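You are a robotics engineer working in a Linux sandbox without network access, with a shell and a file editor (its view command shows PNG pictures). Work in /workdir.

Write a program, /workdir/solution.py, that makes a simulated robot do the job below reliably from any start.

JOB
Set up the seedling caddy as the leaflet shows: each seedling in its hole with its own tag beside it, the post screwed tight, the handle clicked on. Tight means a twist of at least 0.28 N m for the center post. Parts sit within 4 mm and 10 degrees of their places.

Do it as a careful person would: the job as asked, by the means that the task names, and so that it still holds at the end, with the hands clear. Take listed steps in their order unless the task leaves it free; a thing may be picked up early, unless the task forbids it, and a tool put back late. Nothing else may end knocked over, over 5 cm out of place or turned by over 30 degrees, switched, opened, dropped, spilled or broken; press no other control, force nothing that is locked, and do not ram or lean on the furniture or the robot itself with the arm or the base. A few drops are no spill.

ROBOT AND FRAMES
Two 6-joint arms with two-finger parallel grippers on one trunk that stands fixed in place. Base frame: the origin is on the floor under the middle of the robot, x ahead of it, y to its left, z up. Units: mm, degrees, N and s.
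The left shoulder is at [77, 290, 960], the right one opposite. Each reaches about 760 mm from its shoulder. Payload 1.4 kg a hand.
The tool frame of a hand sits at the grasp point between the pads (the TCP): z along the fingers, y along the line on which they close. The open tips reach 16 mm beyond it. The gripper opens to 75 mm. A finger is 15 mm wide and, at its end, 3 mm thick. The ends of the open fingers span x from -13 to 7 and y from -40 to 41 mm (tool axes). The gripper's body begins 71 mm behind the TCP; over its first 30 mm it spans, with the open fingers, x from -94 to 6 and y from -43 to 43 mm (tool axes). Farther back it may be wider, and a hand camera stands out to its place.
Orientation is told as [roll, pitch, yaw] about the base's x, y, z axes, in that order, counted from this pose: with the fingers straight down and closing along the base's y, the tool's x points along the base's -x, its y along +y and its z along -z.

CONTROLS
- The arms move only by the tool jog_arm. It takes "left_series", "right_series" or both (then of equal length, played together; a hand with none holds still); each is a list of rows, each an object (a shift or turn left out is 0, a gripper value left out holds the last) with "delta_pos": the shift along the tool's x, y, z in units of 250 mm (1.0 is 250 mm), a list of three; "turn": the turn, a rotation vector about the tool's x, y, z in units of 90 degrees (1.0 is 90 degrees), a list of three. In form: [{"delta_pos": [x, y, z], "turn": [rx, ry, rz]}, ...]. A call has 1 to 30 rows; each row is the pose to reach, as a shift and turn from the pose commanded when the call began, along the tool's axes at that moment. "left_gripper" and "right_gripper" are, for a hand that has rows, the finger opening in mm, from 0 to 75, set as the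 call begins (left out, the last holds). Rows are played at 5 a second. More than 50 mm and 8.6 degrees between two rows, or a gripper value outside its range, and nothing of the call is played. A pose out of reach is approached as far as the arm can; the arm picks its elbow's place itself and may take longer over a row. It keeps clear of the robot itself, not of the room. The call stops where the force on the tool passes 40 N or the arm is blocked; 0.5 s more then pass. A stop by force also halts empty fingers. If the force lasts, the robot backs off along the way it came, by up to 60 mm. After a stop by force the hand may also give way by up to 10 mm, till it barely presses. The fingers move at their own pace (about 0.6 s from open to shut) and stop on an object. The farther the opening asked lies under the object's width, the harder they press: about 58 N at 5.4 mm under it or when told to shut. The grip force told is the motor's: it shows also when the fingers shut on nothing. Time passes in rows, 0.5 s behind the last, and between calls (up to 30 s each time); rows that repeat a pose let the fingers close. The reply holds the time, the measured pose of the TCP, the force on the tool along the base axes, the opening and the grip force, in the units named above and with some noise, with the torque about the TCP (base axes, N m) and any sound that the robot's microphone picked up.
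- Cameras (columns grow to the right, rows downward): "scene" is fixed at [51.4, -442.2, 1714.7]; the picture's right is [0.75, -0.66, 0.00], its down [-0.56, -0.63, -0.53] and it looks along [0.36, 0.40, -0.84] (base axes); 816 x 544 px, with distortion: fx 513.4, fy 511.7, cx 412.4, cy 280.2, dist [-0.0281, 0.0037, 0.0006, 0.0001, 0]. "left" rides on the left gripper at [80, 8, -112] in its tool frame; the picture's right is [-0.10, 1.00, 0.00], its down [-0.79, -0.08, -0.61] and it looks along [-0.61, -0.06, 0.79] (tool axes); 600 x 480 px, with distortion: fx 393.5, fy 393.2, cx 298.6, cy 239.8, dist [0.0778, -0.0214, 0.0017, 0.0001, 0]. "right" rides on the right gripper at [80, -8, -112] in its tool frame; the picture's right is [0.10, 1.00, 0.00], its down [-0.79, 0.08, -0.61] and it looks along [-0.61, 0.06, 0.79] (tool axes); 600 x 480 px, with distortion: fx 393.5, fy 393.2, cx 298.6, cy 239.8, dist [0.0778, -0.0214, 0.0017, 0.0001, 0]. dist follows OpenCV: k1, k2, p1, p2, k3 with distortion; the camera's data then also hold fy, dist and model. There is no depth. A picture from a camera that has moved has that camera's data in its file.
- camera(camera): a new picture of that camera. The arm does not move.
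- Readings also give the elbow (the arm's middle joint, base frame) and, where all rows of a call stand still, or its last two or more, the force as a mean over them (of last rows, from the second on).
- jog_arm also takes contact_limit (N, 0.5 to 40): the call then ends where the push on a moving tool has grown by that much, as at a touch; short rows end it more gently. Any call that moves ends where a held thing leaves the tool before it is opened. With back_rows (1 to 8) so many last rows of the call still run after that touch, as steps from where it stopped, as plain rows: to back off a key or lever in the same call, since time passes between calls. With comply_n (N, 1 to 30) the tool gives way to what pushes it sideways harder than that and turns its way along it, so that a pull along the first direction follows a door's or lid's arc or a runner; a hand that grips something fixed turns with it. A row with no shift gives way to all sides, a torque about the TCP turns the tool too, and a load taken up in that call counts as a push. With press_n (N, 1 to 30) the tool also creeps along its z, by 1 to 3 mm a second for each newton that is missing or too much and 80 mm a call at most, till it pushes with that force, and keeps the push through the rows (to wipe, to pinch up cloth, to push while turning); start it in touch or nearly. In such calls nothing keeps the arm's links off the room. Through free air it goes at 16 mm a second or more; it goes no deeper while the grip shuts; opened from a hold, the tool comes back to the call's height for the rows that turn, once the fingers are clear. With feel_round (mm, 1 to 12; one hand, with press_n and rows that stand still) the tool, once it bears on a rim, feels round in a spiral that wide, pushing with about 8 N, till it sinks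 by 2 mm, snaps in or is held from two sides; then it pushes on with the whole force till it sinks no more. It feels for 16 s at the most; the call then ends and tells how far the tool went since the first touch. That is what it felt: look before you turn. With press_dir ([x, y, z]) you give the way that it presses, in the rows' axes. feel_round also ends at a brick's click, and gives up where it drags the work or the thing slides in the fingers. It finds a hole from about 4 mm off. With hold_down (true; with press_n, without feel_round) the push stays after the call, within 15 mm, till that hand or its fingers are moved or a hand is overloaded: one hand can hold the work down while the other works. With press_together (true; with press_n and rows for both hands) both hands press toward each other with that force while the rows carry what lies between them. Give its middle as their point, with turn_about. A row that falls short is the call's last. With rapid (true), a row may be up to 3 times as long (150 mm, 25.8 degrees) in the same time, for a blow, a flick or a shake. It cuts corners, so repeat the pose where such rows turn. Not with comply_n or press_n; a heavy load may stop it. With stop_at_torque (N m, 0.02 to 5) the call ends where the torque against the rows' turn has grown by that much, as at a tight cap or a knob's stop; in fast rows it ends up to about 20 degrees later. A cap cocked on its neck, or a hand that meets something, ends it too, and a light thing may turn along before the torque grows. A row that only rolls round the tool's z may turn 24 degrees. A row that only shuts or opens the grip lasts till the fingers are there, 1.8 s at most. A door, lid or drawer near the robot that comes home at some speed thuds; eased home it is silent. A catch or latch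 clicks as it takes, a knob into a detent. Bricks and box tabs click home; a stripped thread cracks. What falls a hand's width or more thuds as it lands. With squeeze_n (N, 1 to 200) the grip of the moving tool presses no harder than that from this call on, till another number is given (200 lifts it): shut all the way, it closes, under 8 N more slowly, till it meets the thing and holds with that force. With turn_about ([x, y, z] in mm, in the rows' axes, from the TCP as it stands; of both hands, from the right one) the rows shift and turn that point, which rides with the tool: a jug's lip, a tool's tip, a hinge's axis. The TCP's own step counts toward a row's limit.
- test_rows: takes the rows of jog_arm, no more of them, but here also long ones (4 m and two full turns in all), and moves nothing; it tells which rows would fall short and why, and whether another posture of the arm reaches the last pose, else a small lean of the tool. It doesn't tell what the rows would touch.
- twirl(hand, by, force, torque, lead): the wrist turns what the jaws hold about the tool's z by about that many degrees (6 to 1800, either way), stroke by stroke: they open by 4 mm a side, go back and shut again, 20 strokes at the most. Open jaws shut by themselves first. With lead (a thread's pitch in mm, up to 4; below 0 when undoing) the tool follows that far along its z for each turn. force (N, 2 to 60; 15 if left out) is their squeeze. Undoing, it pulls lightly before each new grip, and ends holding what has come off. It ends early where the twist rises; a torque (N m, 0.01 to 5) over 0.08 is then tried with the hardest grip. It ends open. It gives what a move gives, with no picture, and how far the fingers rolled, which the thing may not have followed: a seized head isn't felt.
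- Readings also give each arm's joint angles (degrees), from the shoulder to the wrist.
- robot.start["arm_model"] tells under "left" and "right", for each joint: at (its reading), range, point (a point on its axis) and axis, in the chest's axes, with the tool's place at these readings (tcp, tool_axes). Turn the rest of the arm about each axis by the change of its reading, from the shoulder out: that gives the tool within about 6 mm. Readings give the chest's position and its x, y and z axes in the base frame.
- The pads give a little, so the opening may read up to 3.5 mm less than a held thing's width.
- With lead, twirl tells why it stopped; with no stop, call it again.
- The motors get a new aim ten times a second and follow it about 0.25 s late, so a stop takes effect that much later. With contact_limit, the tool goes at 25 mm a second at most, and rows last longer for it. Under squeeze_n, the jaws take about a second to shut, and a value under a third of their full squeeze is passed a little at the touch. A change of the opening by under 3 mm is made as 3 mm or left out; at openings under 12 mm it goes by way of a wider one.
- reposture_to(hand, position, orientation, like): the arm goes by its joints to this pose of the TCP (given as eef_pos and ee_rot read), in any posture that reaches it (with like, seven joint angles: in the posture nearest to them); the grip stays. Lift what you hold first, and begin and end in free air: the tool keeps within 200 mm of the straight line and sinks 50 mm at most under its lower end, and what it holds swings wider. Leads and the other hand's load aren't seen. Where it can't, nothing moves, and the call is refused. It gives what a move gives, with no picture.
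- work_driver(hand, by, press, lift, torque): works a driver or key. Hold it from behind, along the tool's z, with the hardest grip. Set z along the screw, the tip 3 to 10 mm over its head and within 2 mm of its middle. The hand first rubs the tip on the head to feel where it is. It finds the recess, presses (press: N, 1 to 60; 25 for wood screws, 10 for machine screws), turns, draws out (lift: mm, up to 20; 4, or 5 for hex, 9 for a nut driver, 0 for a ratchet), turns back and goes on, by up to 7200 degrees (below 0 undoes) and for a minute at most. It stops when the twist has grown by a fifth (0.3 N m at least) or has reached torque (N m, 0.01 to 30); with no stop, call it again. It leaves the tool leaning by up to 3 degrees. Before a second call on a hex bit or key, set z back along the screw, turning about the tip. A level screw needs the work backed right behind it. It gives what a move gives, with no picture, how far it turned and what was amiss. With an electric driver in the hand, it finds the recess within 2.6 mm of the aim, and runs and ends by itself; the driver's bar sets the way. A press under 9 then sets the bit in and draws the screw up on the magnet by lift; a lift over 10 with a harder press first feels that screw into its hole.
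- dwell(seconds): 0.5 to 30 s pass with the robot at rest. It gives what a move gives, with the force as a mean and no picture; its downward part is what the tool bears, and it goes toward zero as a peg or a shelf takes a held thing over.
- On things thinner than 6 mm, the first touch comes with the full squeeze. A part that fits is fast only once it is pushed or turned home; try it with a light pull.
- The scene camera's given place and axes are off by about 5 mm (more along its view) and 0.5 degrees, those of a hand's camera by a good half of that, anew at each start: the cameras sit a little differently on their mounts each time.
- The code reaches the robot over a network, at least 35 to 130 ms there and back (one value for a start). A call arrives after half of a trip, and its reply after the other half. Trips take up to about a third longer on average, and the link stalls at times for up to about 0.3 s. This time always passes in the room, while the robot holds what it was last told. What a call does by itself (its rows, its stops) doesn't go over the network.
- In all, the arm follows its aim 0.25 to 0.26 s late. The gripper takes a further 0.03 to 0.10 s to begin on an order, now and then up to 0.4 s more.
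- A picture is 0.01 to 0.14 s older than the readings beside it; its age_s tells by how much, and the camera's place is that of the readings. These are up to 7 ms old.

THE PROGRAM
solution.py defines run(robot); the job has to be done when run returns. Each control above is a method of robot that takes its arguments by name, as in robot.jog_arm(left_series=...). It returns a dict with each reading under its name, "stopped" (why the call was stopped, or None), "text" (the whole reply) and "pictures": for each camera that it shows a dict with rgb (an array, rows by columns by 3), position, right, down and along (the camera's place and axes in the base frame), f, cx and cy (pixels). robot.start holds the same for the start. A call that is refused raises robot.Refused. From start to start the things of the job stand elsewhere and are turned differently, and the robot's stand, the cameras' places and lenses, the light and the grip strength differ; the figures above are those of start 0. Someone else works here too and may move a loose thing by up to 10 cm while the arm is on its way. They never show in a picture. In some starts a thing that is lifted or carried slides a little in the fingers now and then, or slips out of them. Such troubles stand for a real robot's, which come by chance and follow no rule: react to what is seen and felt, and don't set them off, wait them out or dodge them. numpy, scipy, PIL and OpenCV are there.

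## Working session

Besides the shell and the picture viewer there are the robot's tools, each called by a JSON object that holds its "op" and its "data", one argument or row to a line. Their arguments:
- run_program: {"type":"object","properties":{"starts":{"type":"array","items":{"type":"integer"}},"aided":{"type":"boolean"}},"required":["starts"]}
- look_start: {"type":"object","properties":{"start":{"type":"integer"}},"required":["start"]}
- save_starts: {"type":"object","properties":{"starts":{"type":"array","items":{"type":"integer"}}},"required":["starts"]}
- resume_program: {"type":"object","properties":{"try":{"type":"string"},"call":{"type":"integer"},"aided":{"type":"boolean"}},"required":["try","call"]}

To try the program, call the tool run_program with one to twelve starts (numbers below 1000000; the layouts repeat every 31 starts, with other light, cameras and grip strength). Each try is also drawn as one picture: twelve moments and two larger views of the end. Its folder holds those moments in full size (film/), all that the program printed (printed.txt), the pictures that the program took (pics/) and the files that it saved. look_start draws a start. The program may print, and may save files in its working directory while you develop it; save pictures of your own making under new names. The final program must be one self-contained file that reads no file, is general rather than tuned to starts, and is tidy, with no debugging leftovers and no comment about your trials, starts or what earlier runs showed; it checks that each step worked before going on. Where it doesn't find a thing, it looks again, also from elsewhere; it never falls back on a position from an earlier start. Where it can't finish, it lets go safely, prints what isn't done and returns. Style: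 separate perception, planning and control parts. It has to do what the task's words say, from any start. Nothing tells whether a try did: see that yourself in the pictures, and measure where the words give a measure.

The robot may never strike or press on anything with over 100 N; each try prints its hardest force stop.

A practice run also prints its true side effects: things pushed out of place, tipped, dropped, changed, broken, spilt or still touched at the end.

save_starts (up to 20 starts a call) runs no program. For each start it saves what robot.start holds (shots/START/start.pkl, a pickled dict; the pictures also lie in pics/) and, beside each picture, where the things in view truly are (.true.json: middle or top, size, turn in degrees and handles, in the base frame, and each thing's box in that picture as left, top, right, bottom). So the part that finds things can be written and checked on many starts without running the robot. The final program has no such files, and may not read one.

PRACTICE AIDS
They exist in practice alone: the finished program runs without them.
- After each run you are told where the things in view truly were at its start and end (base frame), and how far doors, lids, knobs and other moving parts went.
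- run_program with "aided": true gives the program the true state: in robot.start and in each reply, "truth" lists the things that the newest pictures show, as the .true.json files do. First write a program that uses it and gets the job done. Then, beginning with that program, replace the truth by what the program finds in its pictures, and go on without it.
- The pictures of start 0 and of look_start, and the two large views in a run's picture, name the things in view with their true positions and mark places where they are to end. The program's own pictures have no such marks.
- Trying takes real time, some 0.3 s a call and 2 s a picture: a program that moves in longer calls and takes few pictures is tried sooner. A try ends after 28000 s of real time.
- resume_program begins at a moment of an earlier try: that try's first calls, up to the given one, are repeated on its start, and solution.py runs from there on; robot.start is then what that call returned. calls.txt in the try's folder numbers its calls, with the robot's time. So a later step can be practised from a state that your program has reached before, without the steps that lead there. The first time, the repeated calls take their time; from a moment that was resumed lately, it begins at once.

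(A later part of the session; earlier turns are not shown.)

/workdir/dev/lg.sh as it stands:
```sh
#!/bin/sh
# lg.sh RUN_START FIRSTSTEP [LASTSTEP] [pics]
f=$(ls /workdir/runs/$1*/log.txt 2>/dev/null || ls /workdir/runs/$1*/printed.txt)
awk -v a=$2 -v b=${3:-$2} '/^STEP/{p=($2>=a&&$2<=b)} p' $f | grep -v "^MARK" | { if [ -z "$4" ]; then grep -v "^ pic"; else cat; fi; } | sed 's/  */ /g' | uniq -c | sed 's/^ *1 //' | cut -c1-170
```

{"op": "run_program", "data": {
  "starts": [148,130,154,142,140,124,127,129,132,137,146,150],
  "aided": true
}}

```text
start 148: the program ran to its end; ended at 888 s after 429 calls; force stops 0; side effects: none; picture: runs/037_start148/film.png
truly, at the start (base frame, mm): cup plate middle [594.0, 365.0, 764.0], turned -90.0 degrees; collard seedling middle [649.0, -111.0, 794.0], turned -100.0 degrees; collard tag middle [459.0, -280.0, 778.0], turned -90.0 degrees; kohlrabi seedling middle [504.0, -92.0, 794.0], turned 77.0 degrees; kohlrabi tag middle [409.0, -280.0, 778.0], turned -90.0 degrees; mustard seedling middle [667.0, -222.0, 795.0], turned -101.0 degrees; mustard tag middle [409.0, -110.0, 778.0], turned -90.0 degrees; mustard seedling middle [522.0, -318.0, 795.0], turned 36.0 degrees; mustard tag middle [459.0, -195.0, 778.0], turned -90.0 degrees; collard seedling middle [531.0, -205.0, 794.0], turned 145.0 degrees; collard tag middle [459.0, -110.0, 778.0], turned -90.0 degrees; kohlrabi seedling middle [662.0, -419.0, 764.0], turned 179.0 degrees; kohlrabi tag middle [409.0, -195.0, 778.0], turned -90.0 degrees; center post middle [398.0, 301.0, 762.0], turned -128.0 degrees; carry handle middle [367.0, 446.0, 760.0], turned 52.0 degrees; caddy board middle [544.0, 80.0, 754.0], turned -90.0 degrees
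truly, at the end (base frame, mm): cup plate middle [524.0, 81.0, 783.0], turned -89.0 degrees; collard seedling middle [480.0, 160.0, 798.0], turned -70.0 degrees; collard tag middle [610.0, 82.0, 808.0], turned -89.0 degrees; kohlrabi seedling middle [480.0, 81.0, 798.0], turned 137.0 degrees; kohlrabi tag middle [409.0, -280.0, 778.0], turned -90.0 degrees; mustard seedling middle [482.0, 0.0, 799.0], turned -93.0 degrees; mustard tag middle [607.0, 162.0, 808.0], turned -89.0 degrees; mustard seedling middle [565.0, 162.0, 799.0], turned 142.0 degrees; mustard tag middle [459.0, -195.0, 778.0], turned -90.0 degrees; collard seedling middle [567.0, 84.0, 798.0], turned 80.0 degrees; collard tag middle [459.0, -110.0, 778.0], turned -90.0 degrees; kohlrabi seedling middle [569.0, 3.0, 798.0], turned -107.0 degrees; kohlrabi tag middle [409.0, -195.0, 778.0], turned -90.0 degrees; center post middle [398.0, 301.0, 762.0], turned -128.0 degrees; carry handle middle [367.0, 446.0, 760.0], turned 52.0 degrees

start 130: the program ran to its end; ended at 1256 s after 555 calls; force stops 0; side effects: none; picture: runs/037_start130/film.png
truly, at the start (base frame, mm): cup plate middle [442.0, 510.0, 764.0], turned 176.0 degrees; collard seedling middle [498.0, 6.0, 794.0], turned -37.0 degrees; collard tag middle [309.0, -180.0, 778.0], turned -90.0 degrees; kohlrabi seedling middle [404.0, -10.0, 794.0], turned -100.0 degrees; kohlrabi tag middle [259.0, -180.0, 778.0], turned -90.0 degrees; mustard seedling middle [497.0, -78.0, 795.0], turned 27.0 degrees; mustard tag middle [259.0, -10.0, 778.0], turned -90.0 degrees; mustard seedling middle [374.0, -215.0, 795.0], turned 98.0 degrees; mustard tag middle [309.0, -95.0, 778.0], turned -90.0 degrees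; collard seedling middle [375.0, -129.0, 794.0], turned -14.0 degrees; collard tag middle [309.0, -10.0, 778.0], turned -90.0 degrees; kohlrabi seedling middle [506.0, -210.0, 794.0], turned 25.0 degrees; kohlrabi tag middle [259.0, -95.0, 778.0], turned -90.0 degrees; center post middle [257.0, 441.0, 762.0], turned 114.0 degrees; carry handle middle [254.0, 570.0, 761.0], turned -37.0 degrees; green drip tray middle [414.0, 180.0, 780.0], turned -90.0 degrees
truly, at the end (base frame, mm): cup plate middle [415.0, 178.0, 783.0], turned 89.0 degrees; collard seedling middle [373.0, 259.0, 798.0], turned 67.0 degrees; collard tag middle [499.0, 177.0, 808.0], turned -91.0 degrees; kohlrabi seedling middle [370.0, 179.0, 798.0], turned -171.0 degrees; kohlrabi tag middle [499.0, 97.0, 808.0], turned -91.0 degrees; mustard seedling middle [458.0, 257.0, 799.0], turned 36.0 degrees; mustard tag middle [501.0, 257.0, 808.0], turned -90.0 degrees; mustard seedling middle [370.0, 100.0, 799.0], turned -158.0 degrees; mustard tag middle [329.0, 99.0, 808.0], turned -92.0 degrees; collard seedling middle [458.0, 177.0, 798.0], turned 57.0 degrees; collard tag middle [330.0, 259.0, 808.0], turned -91.0 degrees; kohlrabi seedling middle [456.0, 99.0, 798.0], turned 141.0 degrees; kohlrabi tag middle [330.0, 179.0, 808.0], turned -91.0 degrees; center post middle [415.0, 179.0, 851.0], turned 65.0 degrees; carry handle middle [415.0, 179.0, 911.0], turned 89.0 degrees; dosing cup middle [604.0, -580.0, 925.0], turned -90.0 degrees

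start 154: the program ran to its end; ended at 1573 s after 734 calls; force stops 0; side effects: none; picture: runs/037_start154/film.png
truly, at the start (base frame, mm): cup plate middle [494.0, 365.0, 764.0], turned -90.0 degrees; collard seedling middle [549.0, -111.0, 794.0], turned -100.0 degrees; collard tag middle [359.0, -280.0, 778.0], turned -90.0 degrees; kohlrabi seedling middle [471.0, -89.0, 794.0], turned 145.0 degrees; kohlrabi tag middle [309.0, -280.0, 778.0], turned -90.0 degrees; mustard seedling middle [549.0, -195.0, 795.0], turned -88.0 degrees; mustard tag middle [309.0, -110.0, 778.0], turned -90.0 degrees; mustard seedling middle [407.0, -306.0, 795.0], turned 83.0 degrees; mustard tag middle [359.0, -195.0, 778.0], turned -90.0 degrees; collard seedling middle [422.0, -187.0, 794.0], turned -77.0 degrees; collard tag middle [359.0, -110.0, 778.0], turned -90.0 degrees; kohlrabi seedling middle [505.0, -403.0, 763.0], turned -17.0 degrees; kohlrabi tag middle [309.0, -195.0, 778.0], turned -90.0 degrees; center post middle [315.0, 273.0, 762.0], turned 14.0 degrees; carry handle middle [270.0, 366.0, 761.0], turned 83.0 degrees; caddy board middle [444.0, 80.0, 754.0], turned -90.0 degrees
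truly, at the end (base frame, mm): cup plate middle [466.0, 81.0, 783.0], turned 89.0 degrees; collard seedling middle [423.0, 161.0, 798.0], turned -72.0 degrees; collard tag middle [551.0, 80.0, 808.0], turned -91.0 degrees; kohlrabi seedling middle [424.0, 82.0, 798.0], turned 135.0 degrees; kohlrabi tag middle [551.0, 0.0, 808.0], turned -91.0 degrees; mustard seedling middle [510.0, 161.0, 799.0], turned -142.0 degrees; mustard tag middle [552.0, 160.0, 808.0], turned -91.0 degrees; mustard seedling middle [424.0, 2.0, 799.0], turned -16.0 degrees; mustard tag middle [381.0, 3.0, 808.0], turned -90.0 degrees; collard seedling middle [510.0, 81.0, 798.0], turned -95.0 degrees; collard tag middle [382.0, 163.0, 808.0], turned -91.0 degrees; kohlrabi seedling middle [509.0, 2.0, 798.0], turned 53.0 degrees; kohlrabi tag middle [382.0, 83.0, 808.0], turned -91.0 degrees; center post middle [466.0, 81.0, 851.0], turned 22.0 degrees; carry handle middle [466.0, 81.0, 911.0], turned 87.0 degrees

start 142: the program ran to its end; ended at 1391 s after 633 calls; force stops 0; side effects: none; picture: runs/037_start142/film.png
truly, at the start (base frame, mm): cup plate middle [544.0, 465.0, 764.0], turned -90.0 degrees; collard seedling middle [595.0, 13.0, 794.0], turned -178.0 degrees; collard tag middle [409.0, -180.0, 778.0], turned -90.0 degrees; kohlrabi seedling middle [471.0, 10.0, 794.0], turned -43.0 degrees; kohlrabi tag middle [359.0, -180.0, 778.0], turned -90.0 degrees; mustard seedling middle [603.0, -131.0, 795.0], turned 166.0 degrees; mustard tag middle [359.0, -10.0, 778.0], turned -90.0 degrees; mustard seedling middle [509.0, -200.0, 795.0], turned 150.0 degrees; mustard tag middle [409.0, -95.0, 778.0], turned -90.0 degrees; collard seedling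 middle [468.0, -94.0, 794.0], turned 154.0 degrees; collard tag middle [409.0, -10.0, 778.0], turned -90.0 degrees; kohlrabi seedling middle [628.0, -208.0, 794.0], turned -60.0 degrees; kohlrabi tag middle [359.0, -95.0, 778.0], turned -90.0 degrees; center post middle [369.0, 372.0, 762.0], turned -21.0 degrees; carry handle middle [351.0, 523.0, 761.0], turned 160.0 degrees; caddy board middle [494.0, 180.0, 754.0], turned -90.0 degrees
truly, at the end (base frame, mm): cup plate middle [516.0, 180.0, 783.0], turned 90.0 degrees; collard seedling middle [474.0, 258.0, 798.0], turned -102.0 degrees; collard tag middle [601.0, 179.0, 808.0], turned -91.0 degrees; kohlrabi seedling middle [474.0, 179.0, 798.0], turned -30.0 degrees; kohlrabi tag middle [600.0, 99.0, 808.0], turned -90.0 degrees; mustard seedling middle [560.0, 258.0, 799.0], turned -173.0 degrees; mustard tag middle [601.0, 259.0, 808.0], turned -90.0 degrees; mustard seedling middle [472.0, 98.0, 799.0], turned -96.0 degrees; mustard tag middle [430.0, 100.0, 808.0], turned -90.0 degrees; collard seedling middle [560.0, 178.0, 798.0], turned -91.0 degrees; collard tag middle [429.0, 260.0, 808.0], turned -90.0 degrees; kohlrabi seedling middle [558.0, 99.0, 798.0], turned -106.0 degrees; kohlrabi tag middle [431.0, 180.0, 808.0], turned -91.0 degrees; center post middle [516.0, 180.0, 851.0], turned 62.0 degrees; carry handle middle [516.0, 180.0, 911.0], turned 90.0 degrees

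start 140: the program ran to its end; ended at 1285 s after 609 calls; force stops 0; side effects: none; picture: runs/037_start140/film.png
truly, at the start (base frame, mm): cup plate middle [494.0, 265.0, 764.0], turned -90.0 degrees; collard seedling middle [549.0, -211.0, 794.0], turned -100.0 degrees; collard tag middle [359.0, -380.0, 778.0], turned -90.0 degrees; kohlrabi seedling middle [428.0, -199.0, 794.0], turned 56.0 degrees; kohlrabi tag middle [309.0, -380.0, 778.0], turned -90.0 degrees; mustard seedling middle [549.0, -295.0, 795.0], turned -88.0 degrees; mustard tag middle [309.0, -210.0, 778.0], turned -90.0 degrees; mustard seedling middle [483.0, -381.0, 795.0], turned -143.0 degrees; mustard tag middle [359.0, -295.0, 778.0], turned -90.0 degrees; collard seedling middle [454.0, -296.0, 794.0], turned -88.0 degrees; collard tag middle [359.0, -210.0, 778.0], turned -90.0 degrees; kohlrabi seedling middle [571.0, -422.0, 794.0], turned 171.0 degrees; kohlrabi tag middle [309.0, -295.0, 778.0], turned -90.0 degrees; center post middle [305.0, 217.0, 762.0], turned 163.0 degrees; carry handle middle [329.0, 347.0, 761.0], turned -154.0 degrees; caddy board middle [444.0, -20.0, 754.0], turned -90.0 degrees
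truly, at the end (base frame, mm): cup plate middle [460.0, -18.0, 783.0], turned -90.0 degrees; collard seedling middle [418.0, 62.0, 798.0], turned -62.0 degrees; collard tag middle [545.0, -18.0, 808.0], turned -91.0 degrees; kohlrabi seedling middle [418.0, -19.0, 798.0], turned -59.0 degrees; kohlrabi tag middle [544.0, -98.0, 808.0], turned -90.0 degrees; mustard seedling middle [503.0, 62.0, 799.0], turned -139.0 degrees; mustard tag middle [546.0, 62.0, 808.0], turned -91.0 degrees; mustard seedling middle [418.0, -98.0, 799.0], turned 111.0 degrees; mustard tag middle [375.0, -97.0, 808.0], turned -90.0 degrees; collard seedling middle [503.0, -18.0, 798.0], turned -134.0 degrees; collard tag middle [376.0, 63.0, 808.0], turned -91.0 degrees; kohlrabi seedling middle [504.0, -99.0, 798.0], turned -137.0 degrees; kohlrabi tag middle [375.0, -17.0, 808.0], turned -90.0 degrees; center post middle [461.0, -18.0, 851.0], turned 82.0 degrees; carry handle middle [461.0, -18.0, 911.0], turned 89.0 degrees

start 124: the program ran to its end; ended at 1549 s after 787 calls; force stops 0; side effects: none; picture: runs/037_start124/film.png
truly, at the start (base frame, mm): cup plate middle [523.0, 423.0, 764.0], turned -77.0 degrees; collard seedling middle [599.0, -111.0, 794.0], turned -100.0 degrees; collard tag middle [409.0, -280.0, 778.0], turned -90.0 degrees; kohlrabi seedling middle [497.0, -116.0, 794.0], turned -176.0 degrees; kohlrabi tag middle [359.0, -280.0, 778.0], turned -90.0 degrees; mustard seedling middle [599.0, -195.0, 795.0], turned -88.0 degrees; mustard tag middle [359.0, -110.0, 778.0], turned -90.0 degrees; mustard seedling middle [520.0, -314.0, 795.0], turned 35.0 degrees; mustard tag middle [409.0, -195.0, 778.0], turned -90.0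 degrees; collard seedling middle [504.0, -196.0, 794.0], turned -88.0 degrees; collard tag middle [409.0, -110.0, 778.0], turned -90.0 degrees; kohlrabi seedling middle [596.0, -346.0, 794.0], turned -92.0 degrees; kohlrabi tag middle [359.0, -195.0, 778.0], turned -90.0 degrees; center post middle [308.0, 291.0, 757.0], turned 135.0 degrees; carry handle middle [343.0, 375.0, 761.0], turned -35.0 degrees; caddy board middle [494.0, 80.0, 754.0], turned -90.0 degrees
truly, at the end (base frame, mm): cup plate middle [514.0, 81.0, 783.0], turned -90.0 degrees; collard seedling middle [471.0, 161.0, 798.0], turned -135.0 degrees; collard tag middle [596.0, 81.0, 808.0], turned -90.0 degrees; kohlrabi seedling middle [471.0, 81.0, 798.0], turned -91.0 degrees; kohlrabi tag middle [599.0, 2.0, 808.0], turned -90.0 degrees; mustard seedling middle [558.0, 160.0, 799.0], turned -68.0 degrees; mustard tag middle [597.0, 161.0, 808.0], turned -90.0 degrees; mustard seedling middle [471.0, 1.0, 799.0], turned 117.0 degrees; mustard tag middle [428.0, 1.0, 808.0], turned -90.0 degrees; collard seedling middle [559.0, 82.0, 798.0], turned 4.0 degrees; collard tag middle [427.0, 161.0, 808.0], turned -90.0 degrees; kohlrabi seedling middle [557.0, 2.0, 798.0], turned -98.0 degrees; kohlrabi tag middle [429.0, 82.0, 808.0], turned -89.0 degrees; center post middle [514.0, 81.0, 851.0], turned 82.0 degrees; carry handle middle [514.0, 81.0, 911.0], turned 90.0 degrees

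start 127: the program ran to its end; ended at 1770 s after 852 calls; force stops 0; side effects: none; picture: runs/037_start127/film.png
truly, at the start (base frame, mm): cup plate middle [466.0, 354.0, 764.0], turned -170.0 degrees; collard seedling middle [581.0, -172.0, 794.0], turned -98.0 degrees; collard tag middle [359.0, -330.0, 778.0], turned -90.0 degrees; kohlrabi seedling middle [410.0, -172.0, 794.0], turned 18.0 degrees; kohlrabi tag middle [309.0, -330.0, 778.0], turned -90.0 degrees; mustard seedling middle [549.0, -245.0, 795.0], turned -88.0 degrees; mustard tag middle [309.0, -160.0, 778.0], turned -90.0 degrees; mustard seedling middle [476.0, -330.0, 795.0], turned -80.0 degrees; mustard tag middle [359.0, -245.0, 778.0], turned -90.0 degrees; collard seedling middle [454.0, -246.0, 794.0], turned -88.0 degrees; collard tag middle [359.0, -160.0, 778.0], turned -90.0 degrees; kohlrabi seedling middle [549.0, -330.0, 794.0], turned -76.0 degrees; kohlrabi tag middle [309.0, -245.0, 778.0], turned -90.0 degrees; center post middle [295.0, 210.0, 762.0], turned -71.0 degrees; carry handle middle [256.0, 309.0, 755.0], turned -78.0 degrees; caddy board middle [444.0, 30.0, 754.0], turned -90.0 degrees
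truly, at the end (base frame, mm): cup plate middle [462.0, 34.0, 783.0], turned -91.0 degrees; collard seedling middle [421.0, 114.0, 798.0], turned -26.0 degrees; collard tag middle [547.0, 33.0, 808.0], turned -91.0 degrees; kohlrabi seedling middle [420.0, 34.0, 798.0], turned -62.0 degrees; kohlrabi tag middle [546.0, -46.0, 808.0], turned -91.0 degrees; mustard seedling middle [506.0, 115.0, 799.0], turned -119.0 degrees; mustard tag middle [550.0, 113.0, 808.0], turned -91.0 degrees; mustard seedling middle [418.0, -45.0, 799.0], turned -96.0 degrees; mustard tag middle [377.0, -45.0, 808.0], turned -91.0 degrees; collard seedling middle [504.0, 34.0, 798.0], turned -130.0 degrees; collard tag middle [378.0, 115.0, 808.0], turned -91.0 degrees; kohlrabi seedling middle [505.0, -46.0, 798.0], turned -80.0 degrees; kohlrabi tag middle [377.0, 35.0, 808.0], turned -91.0 degrees; center post middle [462.0, 34.0, 851.0], turned 41.0 degrees; carry handle middle [462.0, 34.0, 911.0], turned 90.0 degrees

start 129: the program ran to its end; ended at 1178 s after 521 calls; force stops 0; side effects: none; picture: runs/037_start129/film.png
truly, at the start (base frame, mm): cup plate middle [583.0, 499.0, 763.0], turned 92.0 degrees; collard seedling middle [599.0, -61.0, 794.0], turned -100.0 degrees; collard tag middle [409.0, -230.0, 778.0], turned -90.0 degrees; kohlrabi seedling middle [497.0, -39.0, 794.0], turned -64.0 degrees; kohlrabi tag middle [359.0, -230.0, 778.0], turned -90.0 degrees; mustard seedling middle [602.0, -175.0, 795.0], turned -104.0 degrees; mustard tag middle [359.0, -60.0, 778.0], turned -90.0 degrees; mustard seedling middle [469.0, -266.0, 795.0], turned -54.0 degrees; mustard tag middle [409.0, -145.0, 778.0], turned -90.0 degrees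; collard seedling middle [477.0, -147.0, 794.0], turned 95.0 degrees; collard tag middle [409.0, -60.0, 778.0], turned -90.0 degrees; kohlrabi seedling middle [581.0, -367.0, 763.0], turned -43.0 degrees; kohlrabi tag middle [359.0, -145.0, 778.0], turned -90.0 degrees; center post middle [331.0, 378.0, 759.0], turned 154.0 degrees; carry handle middle [325.0, 449.0, 761.0], turned 140.0 degrees; caddy board middle [494.0, 130.0, 754.0], turned -90.0 degrees
truly, at the end (base frame, mm): cup plate middle [515.0, 131.0, 783.0], turned 90.0 degrees; collard seedling middle [473.0, 209.0, 798.0], turned -75.0 degrees; collard tag middle [603.0, 131.0, 808.0], turned -90.0 degrees; kohlrabi seedling middle [479.0, 133.0, 800.0], turned -25.0 degrees; kohlrabi tag middle [601.0, 51.0, 808.0], turned -90.0 degrees; mustard seedling middle [559.0, 210.0, 799.0], turned 52.0 degrees; mustard tag middle [603.0, 211.0, 808.0], turned -90.0 degrees; mustard seedling middle [471.0, 50.0, 799.0], turned 59.0 degrees; mustard tag middle [433.0, 51.0, 808.0], turned -90.0 degrees; collard seedling middle [564.0, 136.0, 801.0], turned 111.0 degrees; collard tag middle [430.0, 211.0, 808.0], turned -90.0 degrees; kohlrabi seedling middle [559.0, 50.0, 798.0], turned 5.0 degrees; kohlrabi tag middle [430.0, 131.0, 808.0], turned -91.0 degrees; center post middle [506.0, 164.0, 801.0], turned -53.0 degrees; carry handle middle [325.0, 449.0, 761.0], turned 140.0 degrees; caddy board middle [494.0, 130.0, 754.0], turned -90.0 degrees

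start 132: the program ran to its end; ended at 917 s after 418 calls; force stops 0; side effects: none; picture: runs/037_start132/film.png
truly, at the start (base frame, mm): cup plate middle [494.0, 365.0, 764.0], turned -90.0 degrees; collard seedling middle [549.0, -111.0, 794.0], turned -100.0 degrees; collard tag middle [359.0, -280.0, 778.0], turned -90.0 degrees; kohlrabi seedling middle [404.0, -124.0, 794.0], turned 105.0 degrees; kohlrabi tag middle [309.0, -280.0, 778.0], turned -90.0 degrees; mustard seedling middle [549.0, -195.0, 795.0], turned -88.0 degrees; mustard tag middle [309.0, -110.0, 778.0], turned -90.0 degrees; mustard seedling middle [442.0, -289.0, 795.0], turned -112.0 degrees; mustard tag middle [359.0, -195.0, 778.0], turned -90.0 degrees; collard seedling middle [454.0, -196.0, 794.0], turned -88.0 degrees; collard tag middle [359.0, -110.0, 778.0], turned -90.0 degrees; kohlrabi seedling middle [539.0, -419.0, 764.0], turned 3.0 degrees; kohlrabi tag middle [309.0, -195.0, 778.0], turned -90.0 degrees; center post middle [318.0, 335.0, 762.0], turned 137.0 degrees; carry handle middle [338.0, 494.0, 761.0], turned -153.0 degrees; caddy board middle [444.0, 80.0, 754.0], turned -90.0 degrees
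truly, at the end (base frame, mm): cup plate middle [464.0, 81.0, 783.0], turned 90.0 degrees; collard seedling middle [421.0, 162.0, 798.0], turned -131.0 degrees; collard tag middle [549.0, 80.0, 808.0], turned -91.0 degrees; kohlrabi seedling middle [421.0, 83.0, 798.0], turned 107.0 degrees; kohlrabi tag middle [549.0, 0.0, 808.0], turned -90.0 degrees; mustard seedling middle [506.0, 160.0, 799.0], turned -29.0 degrees; mustard tag middle [549.0, 160.0, 808.0], turned -90.0 degrees; mustard seedling middle [421.0, 2.0, 799.0], turned -43.0 degrees; collard seedling middle [507.0, 82.0, 798.0], turned -154.0 degrees; collard tag middle [337.0, 139.0, 751.0], turned 3.0 degrees; kohlrabi seedling middle [507.0, 1.0, 798.0], turned -178.0 degrees; center post middle [318.0, 335.0, 762.0], turned 137.0 degrees; carry handle middle [338.0, 494.0, 761.0], turned -153.0 degrees

start 137: the program ran to its end; ended at 1642 s after 778 calls; force stops 0; side effects: none; picture: runs/037_start137/film.png
truly, at the start (base frame, mm): cup plate middle [495.0, 387.0, 764.0], turned 91.0 degrees; collard seedling middle [549.0, -161.0, 794.0], turned -100.0 degrees; collard tag middle [359.0, -330.0, 778.0], turned -90.0 degrees; kohlrabi seedling middle [474.0, -177.0, 794.0], turned -112.0 degrees; kohlrabi tag middle [309.0, -330.0, 778.0], turned -90.0 degrees; mustard seedling middle [567.0, -281.0, 795.0], turned -124.0 degrees; mustard tag middle [309.0, -160.0, 778.0], turned -90.0 degrees; mustard seedling middle [416.0, -343.0, 795.0], turned -17.0 degrees; mustard tag middle [359.0, -245.0, 778.0], turned -90.0 degrees; collard seedling middle [480.0, -266.0, 794.0], turned -170.0 degrees; collard tag middle [359.0, -160.0, 778.0], turned -90.0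 degrees; kohlrabi seedling middle [518.0, -465.0, 764.0], turned 173.0 degrees; kohlrabi tag middle [309.0, -245.0, 778.0], turned -90.0 degrees; center post middle [317.0, 215.0, 762.0], turned -179.0 degrees; carry handle middle [346.0, 321.0, 761.0], turned -118.0 degrees; caddy board middle [444.0, 30.0, 754.0], turned -90.0 degrees
truly, at the end (base frame, mm): cup plate middle [464.0, 30.0, 783.0], turned 90.0 degrees; collard seedling middle [421.0, 110.0, 798.0], turned -114.0 degrees; collard tag middle [547.0, 31.0, 808.0], turned -90.0 degrees; kohlrabi seedling middle [421.0, 32.0, 798.0], turned 170.0 degrees; kohlrabi tag middle [551.0, -50.0, 808.0], turned -90.0 degrees; mustard seedling middle [508.0, 108.0, 799.0], turned -52.0 degrees; mustard tag middle [550.0, 110.0, 808.0], turned -90.0 degrees; mustard seedling middle [421.0, -48.0, 799.0], turned -32.0 degrees; mustard tag middle [379.0, -49.0, 808.0], turned -89.0 degrees; collard seedling middle [506.0, 32.0, 798.0], turned 143.0 degrees; collard tag middle [377.0, 111.0, 808.0], turned -90.0 degrees; kohlrabi seedling middle [507.0, -50.0, 798.0], turned -91.0 degrees; kohlrabi tag middle [377.0, 31.0, 808.0], turned -90.0 degrees; center post middle [465.0, 30.0, 851.0], turned 62.0 degrees; carry handle middle [465.0, 30.0, 911.0], turned 89.0 degrees

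start 146: the program ran to its end; ended at 1465 s after 671 calls; force stops 0; side effects: none; picture: runs/037_start146/film.png
truly, at the start (base frame, mm): cup plate middle [540.0, 301.0, 764.0], turned 95.0 degrees; collard seedling middle [599.0, -211.0, 794.0], turned -100.0 degrees; collard tag middle [409.0, -380.0, 778.0], turned -90.0 degrees; kohlrabi seedling middle [471.0, -196.0, 794.0], turned -103.0 degrees; kohlrabi tag middle [359.0, -380.0, 778.0], turned -90.0 degrees; mustard seedling middle [624.0, -327.0, 795.0], turned 101.0 degrees; mustard tag middle [359.0, -210.0, 778.0], turned -90.0 degrees; mustard seedling middle [521.0, -415.0, 795.0], turned -77.0 degrees; mustard tag middle [409.0, -295.0, 778.0], turned -90.0 degrees; collard seedling middle [540.0, -296.0, 794.0], turned -132.0 degrees; collard tag middle [409.0, -210.0, 778.0], turned -90.0 degrees; kohlrabi seedling middle [619.0, -421.0, 794.0], turned -66.0 degrees; kohlrabi tag middle [359.0, -295.0, 778.0], turned -90.0 degrees; center post middle [379.0, 160.0, 762.0], turned 138.0 degrees; carry handle middle [390.0, 302.0, 761.0], turned 109.0 degrees; caddy board middle [494.0, -20.0, 754.0], turned -90.0 degrees
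truly, at the end (base frame, mm): cup plate middle [510.0, -19.0, 783.0], turned 90.0 degrees; collard seedling middle [467.0, 60.0, 798.0], turned -85.0 degrees; collard tag middle [593.0, -19.0, 808.0], turned -90.0 degrees; kohlrabi seedling middle [466.0, -19.0, 798.0], turned 178.0 degrees; kohlrabi tag middle [592.0, -100.0, 808.0], turned -90.0 degrees; mustard seedling middle [553.0, 62.0, 799.0], turned 77.0 degrees; mustard tag middle [422.0, -99.0, 808.0], turned -90.0 degrees; mustard seedling middle [466.0, -100.0, 799.0], turned -148.0 degrees; mustard tag middle [595.0, 61.0, 808.0], turned -91.0 degrees; collard seedling middle [552.0, -21.0, 798.0], turned -123.0 degrees; collard tag middle [425.0, 62.0, 808.0], turned -91.0 degrees; kohlrabi seedling middle [554.0, -101.0, 798.0], turned -12.0 degrees; kohlrabi tag middle [424.0, -18.0, 808.0], turned -90.0 degrees; center post middle [511.0, -20.0, 851.0], turned 103.0 degrees; carry handle middle [511.0, -20.0, 911.0], turned 89.0 degrees

start 150: the program ran to its end; ended at 1290 s after 588 calls; force stops 0; side effects: none; picture: runs/037_start150/film.png
truly, at the start (base frame, mm): cup plate middle [530.0, 553.0, 762.0], turned -1.0 degrees; collard seedling middle [565.0, 5.0, 794.0], turned 6.0 degrees; collard tag middle [359.0, -180.0, 778.0], turned -90.0 degrees; kohlrabi seedling middle [439.0, 9.0, 794.0], turned 10.0 degrees; kohlrabi tag middle [309.0, -180.0, 778.0], turned -90.0 degrees; mustard seedling middle [549.0, -95.0, 795.0], turned -88.0 degrees; mustard tag middle [309.0, -10.0, 778.0], turned -90.0 degrees; mustard seedling middle [406.0, -171.0, 795.0], turned -65.0 degrees; mustard tag middle [359.0, -95.0, 778.0], turned -90.0 degrees; collard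 seedling middle [472.0, -89.0, 794.0], turned -88.0 degrees; collard tag middle [359.0, -10.0, 778.0], turned -90.0 degrees; kohlrabi seedling middle [555.0, -300.0, 764.0], turned 175.0 degrees; kohlrabi tag middle [309.0, -95.0, 778.0], turned -90.0 degrees; center post middle [319.0, 422.0, 762.0], turned -18.0 degrees; carry handle middle [348.0, 526.0, 761.0], turned -125.0 degrees; caddy board middle [444.0, 180.0, 754.0], turned -90.0 degrees
truly, at the end (base frame, mm): cup plate middle [461.0, 182.0, 783.0], turned -90.0 degrees; collard seedling middle [417.0, 261.0, 798.0], turned 75.0 degrees; collard tag middle [546.0, 181.0, 808.0], turned -90.0 degrees; kohlrabi seedling middle [418.0, 180.0, 798.0], turned -72.0 degrees; kohlrabi tag middle [545.0, 101.0, 808.0], turned -90.0 degrees; mustard seedling middle [504.0, 263.0, 799.0], turned -101.0 degrees; mustard tag middle [547.0, 261.0, 808.0], turned -90.0 degrees; mustard seedling middle [419.0, 102.0, 799.0], turned -21.0 degrees; mustard tag middle [376.0, 102.0, 808.0], turned -91.0 degrees; collard seedling middle [504.0, 181.0, 798.0], turned -88.0 degrees; collard tag middle [377.0, 262.0, 808.0], turned -90.0 degrees; kohlrabi seedling middle [505.0, 102.0, 798.0], turned -83.0 degrees; kohlrabi tag middle [377.0, 182.0, 808.0], turned -90.0 degrees; center post middle [462.0, 182.0, 851.0], turned 37.0 degrees; carry handle middle [462.0, 182.0, 911.0], turned 86.0 degrees; dosing cup middle [654.0, -580.0, 925.0], turned -90.0 degrees
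```

```bash
cd /workdir; for d in runs/037_*; do echo "== $d"; grep -E "Trouble|FAILED|END|   ! " $d/log.txt | grep -v "torque grew" | uniq -c | cut -c1-150; done
```

```text
== runs/037_start124
      1 Trouble: the post does not go in
      1    ! 775 None {'heard': 'snap'}
      1 END t=1549 real 1925
== runs/037_start127
      2 Trouble: the handle does not go in
      1 Trouble: the handle does not go down into its place
      1    ! 840 None {'heard': 'snap'}
      1 END t=1770 real 2323
== runs/037_start129
     10 Trouble: there is no way to bring the post to its place
      1 FAILED screw the post tight
      1 END t=1178 real 1412
== runs/037_start130
      1 Trouble: the kohlrabi seedling is not where it was
      1 Trouble: the kohlrabi tag has slid in the fingers
      1    ! 543 None {'heard': 'snap'}
      1 END t=1256 real 1465
== runs/037_start132
     10 Trouble: there is no way to bring the collard tag to its place
      1 FAILED set a collard tag
      1 END t=917 real 937
== runs/037_start137
      1 Trouble: the tray is not to be seen
      1    ! 738 None {'heard': 'snap'}
      1 END t=1642 real 1823
== runs/037_start140
      1    ! 597 None {'heard': 'snap'}
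      1 END t=1285 real 1530
== runs/037_start142
      1    ! 621 None {'heard': 'snap'}
      1 END t=1391 real 1657
== runs/037_start146
      1    ! 401 stopped in row 5 (right hand): the held thing left the tool; the commanded pose is now the measured one {}
      1 Trouble: the right arm stopped: stopped in row 5 (right hand): the held thing left the tool; the commanded pose is now the measured one
      1 Trouble: the post has slid in the fingers
      1    ! 659 None {'heard': 'snap'}
      1 END t=1465 real 1673
== runs/037_start148
     10 Trouble: there is no way to bring the kohlrabi tag to its place
      1 FAILED set a kohlrabi tag
      1 END t=888 real 988
== runs/037_start150
      1    ! 518 stopped in row 28 (left hand): the held thing left the tool; the commanded pose is now the measured one {}
      1 Trouble: the left arm stopped: stopped in row 28 (left hand): the held thing left the tool; the commanded pose is now the measured one
      1    ! 576 None {'heard': 'snap'}
      1 END t=1290 real 1523
== runs/037_start154
      1 Trouble: the post is not where it was
      1 Trouble: the post has slid in the fingers
      1    ! 722 None {'heard': 'snap'}
      1 END t=1573 real 1835
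```

```bash
cd /workdir/dev && ./lg.sh 037_start148 9 11 pics | tail -60; echo; ./lg.sh 037_start132 12 12 pics | head -70
```

```text
 pic 85 c349 L 0.3s 16 PlSeSeSeSeSeTaTaTaSeTa | pl:126/137 
 after collard tag seen [-123. -79.54 29.21] yaw -177.7 tilt 0.3 true [-124. -79. 58.] yaw -88.0 tilt 0 err [ 0.95 -0.66 -0.79]
 pic 86 c353 L 0.3s 16 PlSeSeSeSeSeTaTaSeTa | pl:168/178 
PLAN t=748 collard tag L cost 1.5 tilt 40>40 az 2>1 [85. 0. 30.] 
 before collard tag seen [-122.56 -79.58 29.23] yaw -178.1 tilt 0.0 true [-124. -79. 58.] yaw -88.0 tilt 0 err [ 1.44 -0.59 -0.77]
 pic 87 c360 L 0.3s 16 PlSeSeSeSeSeTaTaSeTa | pl:136/146 ta:32/34 
 width 37.4 26.3 [-2.83 1.17 0.76 -1.14 -1.21 0.97]
 held collard tag seen [-122.22 -79.99 64.53] yaw -178.3 tilt 1.8 true [-124. -81. 93.] yaw -88.0 tilt 2 err [ 1.34 0.24 -0.48]
 pic 88 c362 L 0.2s 16 PlSeSeSeSeSeTaTaSe | pl:20/27 ta:66/68 
 pic 89 c365 R 0.5s 16 PoPlSeSeSeSeSeTaTaSeHa | pl:156/174 ta:27/30 
 spotted collard tag seen [42.99 2.31 47.97] yaw -178.8 tilt 0.3 true [42. 1. 77.] yaw -89.0 tilt 1 err [ 1.13 1.26 -1.03]
 hover [-1.86 -1.33 6.11]
 peck [0. 0.] [ 2.54 -2.79 -0.84] [1.0, -1.7, 5.3]
 pic 90 c370 R 0.4s 16 PoPlSeSeSeSeSeTaTaSeHa | pl:141/155 ta:21/23 
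 spotted collard tag seen [47.43 1.03 41.58] yaw -179.0 tilt 0.5 true [47. 0. 70.] yaw -89.0 tilt 1 err [ 0.19 1.06 -0.42]
 seen [ 2.43 -2.55 -0.26]
 peck [-1.7 1.78] [ 0.65 0.06 -2.6 ] [0.1, -0.1, 1.9]
 pic 91 c373 R 0.4s 16 PoPlSeSeSeSeSeTaTaSeHa | pl:158/169 ta:21/22 
 spotted collard tag seen [45.87 3.4 38.8 ] yaw -178.8 tilt 1.0 true [44. 2. 67.] yaw -89.0 tilt 1 err [ 1.41 1.55 -0.2 ]
 seen [ 0.9 -0.15 -3.04]
 peck [-2.75 1.89] [ 0.19 -0.93 -0.57] [-1.1, 0.4, 2.7]
 pic 92 c376 R 0.7s 16 PoPlSeSeSeSeSeTaTaSeHa | pl:160/171 ta:23/24 
 spotted collard tag seen [44.97 2.86 41.67] yaw -178.9 tilt 0.9 true [44. 2. 70.] yaw -89.0 tilt 1 err [ 0.55 0.92 -0.34]
 seen [ 0.05 -0.71 -0.18]
 pic 93 c378 R 0.8s 16 PoPlSeSeSeSeSeTaTaSeHa | pl:161/168 ta:28/30 
 peck [-3.21 3.01] [ 1.02 1.68 -0.44] [-0.3, 0.2, 2.5]
 pic 94 c380 R 0.4s 16 PoPlSeSeSeSeSeTaTaSeHa | pl:161/171 ta:23/25 
 spotted collard tag seen [45.95 5.38 41.06] yaw -178.6 tilt 1.4 true [43. 2. 70.] yaw -89.0 tilt 1 err [ 2.36 3.69 -0.95]
 seen [ 1.26 1.57 -0.8 ]
 peck [-4.72 2.33] [-5.63 2.18 -5.98] [-1.0, -0.5, 0.4]
 pic 95 c383 R 0.7s 16 PoPlSeSeSeSeSeTaTaSeHa | pl:159/168 ta:16/21 ta:18/21 
 spotted collard tag seen [38.49 6.45 36.7 ] yaw -179.0 tilt 0.9 true [38. 5. 65.] yaw -89.0 tilt 1 err [ 0.87 1.2 -0.3 ]
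 seen [-6.22 2.66 -5.16]
 peck [-2.32 0.89] [ 0.73 -0.81 -5.05] [0.4, 0.7, 1.0]
 pic 96 c386 R 0.4s 16 PoPlSeSeSeSeSeTaTaSeHa | pl:158/169 ta:17/20 
 spotted collard tag seen [44.91 3.05 36.77] yaw -178.7 tilt 0.9 true [44. 2. 65.] yaw -89.0 tilt 1 err [ 0.49 1.19 -0.23]
 seen [ 0.22 -0.66 -5.09]
 down [ 1.93 0.35 -0.16] [0.1, -0.2, 0.7]
 pic 97 c392 L 0.3s 16 PlSeSeSeSeSeTaTaSe | pl:33/35 
 pic 98 c393 R 0.4s 16 PoPlSeSeSeSeSeTaTaSeHa | pl:153/165 
 after collard tag seen [45.86 2.29 30.13] yaw -178.9 tilt 0.5 true [46. 2. 58.] yaw -89.0 tilt 0 err [0.11 0.27 0.13]
STEP 11 set a kohlrabi tag t=824 real 951
     10 Trouble: there is no way to bring the kohlrabi tag to its place
FAILED set a kohlrabi tag
 post seen [-199.61 182.23 7.52] yaw -87.6 tilt 86.1 true [-166. 221. 12.] yaw -128.0 tilt 86 err [-0.18 2.19 -0.83]
 plate seen [-39.9 1.37 29.77] yaw 1.0 tilt 0.1 true [-40. 1. 33.] yaw -89.0 tilt 0 err [0.1 0.37 0.27]
 collard seedling seen [-83.58 81.23 4.25] yaw 30.8 tilt 3.4 true [-84. 80. 48.] yaw -70.0 tilt 0 err [-0.89 -0.99 0.17]
 collard seedling seen [3.81 4.11 3.89] yaw -59.0 tilt 0.6 true [ 3. 4. 48.] yaw 80.0 tilt 0 err [ 0.35 0.06 -0.11]
 mustard seedling seen [ 0.5 81.43 3.99] yaw 105.6 tilt 0.7 true [ 1. 82. 49.] yaw 142.0 tilt 0 err [-0.03 -0.24 -1.01]
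 kohlrabi seedling seen [-83.61 1.91 3.31] yaw 61.1 tilt 0.4 true [-84. 1. 48.] yaw 137.0 tilt 0 err [ 0.25 1.16 -0.69]
 kohlrabi seedling seen [ 5.38 -75.91 3.65] yaw 166.0 tilt 0.1 true [ 5. -77. 48.] yaw -107.0 tilt 0 err [ 0.45 1.05 -0.35]
 kohlrabi tag UNSEEN [-154.48 -275.11 -0.23] yaw -0.0 tilt 0.1 true [-155. -275. 28.] yaw -90.0 tilt 0 err [ 0.49 -0.11 -0.23]
 kohlrabi tag UNSEEN [-154.23 -359.78 -0.27] yaw 0.1 tilt 0.4 true [-155. -360. 28.] yaw -90.0 tilt 0 err [ 0.64 0.1 -0.27]
 mustard tag seen [43.53 82.19 29.59] yaw 0.5 tilt 0.7 true [43. 82. 58.] yaw -89.0 tilt 0 err [ 0.86 0.27 -0.42]
 mustard tag UNSEEN [-103.6 -276.46 -1.33] yaw 178.3 tilt 1.2 true [-105. -275. 28.] yaw -90.0 tilt 0 err [ 1.07 -0.95 -1.33]
 collard tag seen [45.86 2.29 30.13] yaw -178.9 tilt 0.5 true [46. 2. 58.] yaw -89.0 tilt 0 err [0.11 0.27 0.13]
 mustard seedling seen [-81.24 -79.12 3.8 ] yaw 2.5 tilt 0.5 true [-82. -80. 49.] yaw -93.0 tilt 0 err [ 0.45 1.1 -1.2 ]
 handle seen [-211.48 377.82 12.21] yaw -33.6 tilt 97.8 true [-197. 366. 10.] yaw 52.0 tilt 97 err [-0.03 0.57 -0.3 ]
 collard tag UNSEEN [-105.32 -189.61 -0.04] yaw 0.8 tilt 1.1 true [-105. -190. 28.] yaw -90.0 tilt 0 err [ 0.15 0.15 -0.05]
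END t=888 real 988

STEP 12 set a collard tag t=788 real 821
 pic 89 c356 L 0.3s 16 PlSeSeSeSeSeSeTaTaTaTaTaTa | pl:81/87 
PLAN t=792 collard tag L cost 0.3 tilt 16>15 az 0>0 [-85. 80. 30.] 
 before collard tag seen [-103.98 -190.38 -0.59] yaw -179.4 tilt 1.2 true [-105. -190. 28.] yaw -90.0 tilt 0 err [ 0.42 -0.29 -0.6 ]
 pic 90 c363 L 0.6s 16 PlSeSeSeSeSeSeTaTaTaTaTaTa | pl:75/77 ta:49/72 ta:64/101 
 width 37.4 21.6 [ -7.19 -1.03 9.59 1.13 -12.82 0.09]
 held collard tag seen [ -95.12 -189.93 24.6 ] yaw -179.7 tilt 14.0 true [-105. -189. 64.] yaw -90.0 tilt 0 err [ 3.12 -0.62 -12.23]
 pic 91 c365 L 0.5s 16 PlSeSeSeSeSeSeTaTaTa | pl:151/161 ta:36/69 ta:44/71 
 pic 92 c368 R 1.7s 16 PlSeSeSeSeSeSeTaTaTa | pl:125/139 po:29/53 po:31/51 ta:18/62 ta:19/64 DOUBT collard tag
 pic 93 c370 R 1.8s 16 PlSeSeSeSeSeSeTaTaTaHa | pl:131/145 po:30/53 po:33/53 ta:22/64 ta:22/63 DOUBT collard tag
 spotted collard tag UNSEEN [-87.39 81.14 46.37] yaw 180.0 tilt 0.5 true [-87. 82. 87.] yaw -90.0 tilt 14 err [ -0.26 -1.03 -12.63]
 hover [-2.03 0.18 4.39]
 peck [0. 0.] [-0.02 -1.16 -9.2 ] [-0.6, -0.7, 1.0]
 pic 94 c375 R 1.3s 16 PlSeSeSeSeSeSeTaTaTaPo | pl:117/132 po:33/53 po:33/53 ta:21/63 ta:22/63 DOUBT collard tag
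 spotted collard tag UNSEEN [-85.45 79.83 32.77] yaw 179.9 tilt 0.1 true [-85. 81. 74.] yaw -90.0 tilt 14 err [ -0.4 -1.13 -13.23]
 seen [-0. -1.17 -9.2 ]
 down [ 1.36 -1.3 -0.4 ] [2.1, -1.8, 2.4]
 pic 95 c381 L 0.6s 16 PlSeSeSeSeSeSeTaTaTaTa | pl:159/176 ta:0/84 ta:0/84 
 pic 96 c382 R 0.9s 16 PlSeSeSeSeSeSeTaTaTaTa | pl:133/143 po:31/53 po:31/53 
 after collard tag UNSEEN [-85.64 81.34 29.97] yaw 179.8 tilt 0.1 true [-127. 59. 1.] yaw 3.0 tilt 90 err [41.33 22.34 56.97]
     10 Trouble: there is no way to bring the collard tag to its place
FAILED set a collard tag
 plate seen [-1.08 1.19 30.05] yaw 179.8 tilt 0.1 true [ 0. 1. 33.] yaw 90.0 tilt 0 err [-1.09 0.19 0.55]
 kohlrabi seedling seen [-42.94 2.93 4.16] yaw -15.8 tilt 0.2 true [-43. 3. 48.] yaw 107.0 tilt 0 err [0.08 0.06 0.16]
 collard seedling seen [-44.23 82.83 4.79] yaw -30.1 tilt 0.4 true [-43. 82. 48.] yaw -131.0 tilt 0 err [-1.33 0.56 0.79]
 mustard seedling seen [40.39 80.79 4.17] yaw 44.0 tilt 0.7 true [42. 80. 49.] yaw -29.0 tilt 0 err [-1.11 1.06 -0.83]
 mustard seedling seen [-43.36 -77.02 4.27] yaw 59.8 tilt 0.2 true [-43. -78. 49.] yaw -43.0 tilt 0 err [-0.22 0.99 -0.73]
 collard seedling seen [43.06 3. 4.17] yaw -75.3 tilt 0.1 true [43. 2. 48.] yaw -154.0 tilt 0 err [0.04 1.08 0.17]
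 kohlrabi seedling seen [ 43.26 -78.3 4.15] yaw -119.7 tilt 0.3 true [ 43. -79. 48.] yaw -178.0 tilt 0 err [0.26 0.5 0.15]
 kohlrabi tag UNSEEN [-155.02 -274.93 0.12] yaw 0.1 tilt 0.2 true [-155. -275. 28.] yaw -90.0 tilt 0 err [ 0. -0.03 0.12]
 kohlrabi tag seen [ 84.3 -79.71 30.33] yaw 0.1 tilt 0.2 true [ 85. -80. 58.] yaw -90.0 tilt 0 err [-0.75 0.39 0.33]
 mustard tag seen [85.02 81.05 29.43] yaw -178.4 tilt 1.5 true [85. 80. 58.] yaw -90.0 tilt 0 err [-0.68 0.9 -0.58]
 mustard tag UNSEEN [-102.79 -276.79 -1.56] yaw 179.6 tilt 1.1 true [-105. -275. 28.] yaw -90.0 tilt 0 err [ 1.77 -1.46 -1.57]
 collard tag seen [83.85 0.96 30.31] yaw 178.6 tilt 1.3 true [85. 0. 58.] yaw -91.0 tilt 0 err [-0.5 1.03 0.3 ]
 post UNSEEN [-186.46 291.58 8.96] yaw 154.0 tilt 86.4 true [-146. 255. 12.] yaw 137.0 tilt 87 err [-1.29 1.04 0.33]
 handle UNSEEN [-117.56 399.65 13.77] yaw 117.3 tilt 103.1 true [-126. 414. 11.] yaw -153.0 tilt 104 err [-0.33 1.36 -1.41]
 collard tag seen [-129.66 87.57 1.52] yaw 89.8 tilt 89.8 true [-127. 59. 1.] yaw 3.0 tilt 90 err [-1.09 0.62 0.61]
END t=917 real 937
```

```bash
cd /workdir/dev && ./lg.sh 037_start129 16 16 pics | head -70
```

```text
STEP 16 screw the post tight t=970 real 1096
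 pic 118 c462 L 0.2s 16 PoSeSeTaTaHa | 
PLAN t=982 post L cost 2.8 tilt 37>55 az -47>-90 [ 0. 0. 53.5] 
 before post seen [-136.77 224.42 8.63] yaw -89.7 tilt 89.5 true [-184. 246. 9.] yaw -117.0 tilt 90 err [0.17 2.8 0.11]
 pic 119 c467 L 0.6s 16 PoSeSeTaTaHa | po:17/46 po:23/36 
 width 25.9 50.6 [25.94 0.19 39.05 -1.55 27.87 0.75]
 held post seen [-142.17 212.87 -2.07] yaw -35.2 tilt 62.0 true [-183. 246. 45.] yaw -118.0 tilt 90 err [ 2.12 -6.87 -22.16]
 pic 120 c470 L 1.0s 16 PlPoSeSeSeSeSeSeTaTaTaTaTaTa | pl:55/118 pl:103/120 po:21/27 po:22/27 ta:25/41 ta:25/41 
 pic 121 c473 R 0.9s 16 PlPoSeSeSeSeSeSeTaTaTaTaTaTaHa | pl:184/213 po:2/29 po:24/26 
 spotted post seen [-24.89 -17. 77.79] yaw -152.2 tilt 18.6 true [-14. -14. 131.] yaw -162.0 tilt 29 err [ 2.6 7.14 -2.97]
 hover [-23.94 -18.21 18.29]
 peck [0. 0.] [ -0.43 0.18 -11.39] [0.1, -0.8, 0.4]
 pic 122 c478 R 0.4s 16 PlSeSeSeSeSeSeTaTaTaTaTaTaHa | pl:180/205 
 spotted post UNSEEN [-1.55 1.37 48.1 ] yaw -150.3 tilt 0.1 true [ -4. -4. 102.] yaw -159.0 tilt 11 err [ 2.53 5.42 -0.9 ]
 seen [ -0.39 0.25 -11.46]
 down [-1.44 0.07 -5.57] [2.2, -4.0, 1.8]
 pic 123 c484 L 0.6s 16 PlSeSeSeSeSeSeTaTaTaTaTaTaPo | pl:103/128 po:5/61 po:13/64 
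 pic 124 c485 R 0.4s 16 PlSeSeSeSeSeSeTaTaTaTaTaTaHa | pl:185/201 
 after post UNSEEN [-1.1 -0.43 53.61] yaw -150.3 tilt 0.1 true [-6. 23. 53.] yaw -82.0 tilt 105 err [ 4.8 -23.46 53.61]
     10 Trouble: there is no way to bring the post to its place
FAILED screw the post tight
 plate seen [-1.26 -0.16 30.17] yaw -0.4 tilt 0.1 true [ 0. 0. 33.] yaw 90.0 tilt 0 err [-1.27 -0.16 0.67]
 kohlrabi seedling seen [-42.59 -1.32 4.4 ] yaw 29.7 tilt 0.7 true [-42. -1. 48.] yaw -38.0 tilt 0 err [-0.79 0.2 0.4 ]
 collard seedling seen [-43.49 78.83 4.42] yaw 29.7 tilt 0.5 true [-42. 78. 48.] yaw -75.0 tilt 0 err [-1.16 0.7 0.42]
 mustard seedling seen [41.94 78.2 4.25] yaw 149.1 tilt 0.3 true [43. 78. 49.] yaw 52.0 tilt 0 err [-0.95 0. -0.75]
 collard seedling seen [43.16 -1.58 4.64] yaw 29.0 tilt 0.3 true [43. -1. 48.] yaw 119.0 tilt 0 err [ 0.43 -0.55 0.64]
 kohlrabi seedling seen [ 43.59 -80.53 4.37] yaw 179.7 tilt 0.1 true [ 44. -81. 48.] yaw 5.0 tilt 0 err [-0.46 0.47 0.37]
 mustard seedling seen [-43.69 -80.43 4.32] yaw 119.0 tilt 0.0 true [-44. -81. 49.] yaw 60.0 tilt 0 err [ 0.29 0.56 -0.68]
 collard tag seen [83.51 -1.18 30.69] yaw -0.4 tilt 0.6 true [84. -1. 58.] yaw -90.0 tilt 0 err [-0.4 -0.45 0.69]
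 kohlrabi tag seen [-85.25 0.03 30.1 ] yaw -2.0 tilt 0.7 true [-85. 0. 58.] yaw -91.0 tilt 0 err [0.02 0.23 0.1 ]
 mustard tag seen [83.94 79.56 29.13] yaw -0.2 tilt 0.9 true [85. 79. 58.] yaw -90.0 tilt 0 err [-1.13 0.14 -0.87]
 kohlrabi tag seen [ 83.58 -81.26 30.43] yaw -1.0 tilt 0.5 true [ 85. -81. 58.] yaw -91.0 tilt 0 err [-1.21 -0.32 0.43]
 collard tag seen [-85.67 79.76 29.99] yaw 179.2 tilt 0.3 true [-85. 80. 58.] yaw -91.0 tilt 0 err [-0.8 -0.13 -0.01]
 mustard tag seen [-85.28 -78.8 30.84] yaw 179.6 tilt 1.1 true [-86. -79. 58.] yaw -89.0 tilt 0 err [ 0.24 -0.08 0.84]
 handle seen [-200.13 306.78 17.03] yaw 49.1 tilt 103.6 true [-189. 319. 11.] yaw 140.0 tilt 104 err [0.6 1.37 1.67]
 post UNSEEN [-23.2 -27.03 44.5 ] yaw 31.1 tilt 95.0 true [-6. 23. 53.] yaw -82.0 tilt 105 err [ -0.9 0.19 -13.1 ]
END t=1178 real 1412
```

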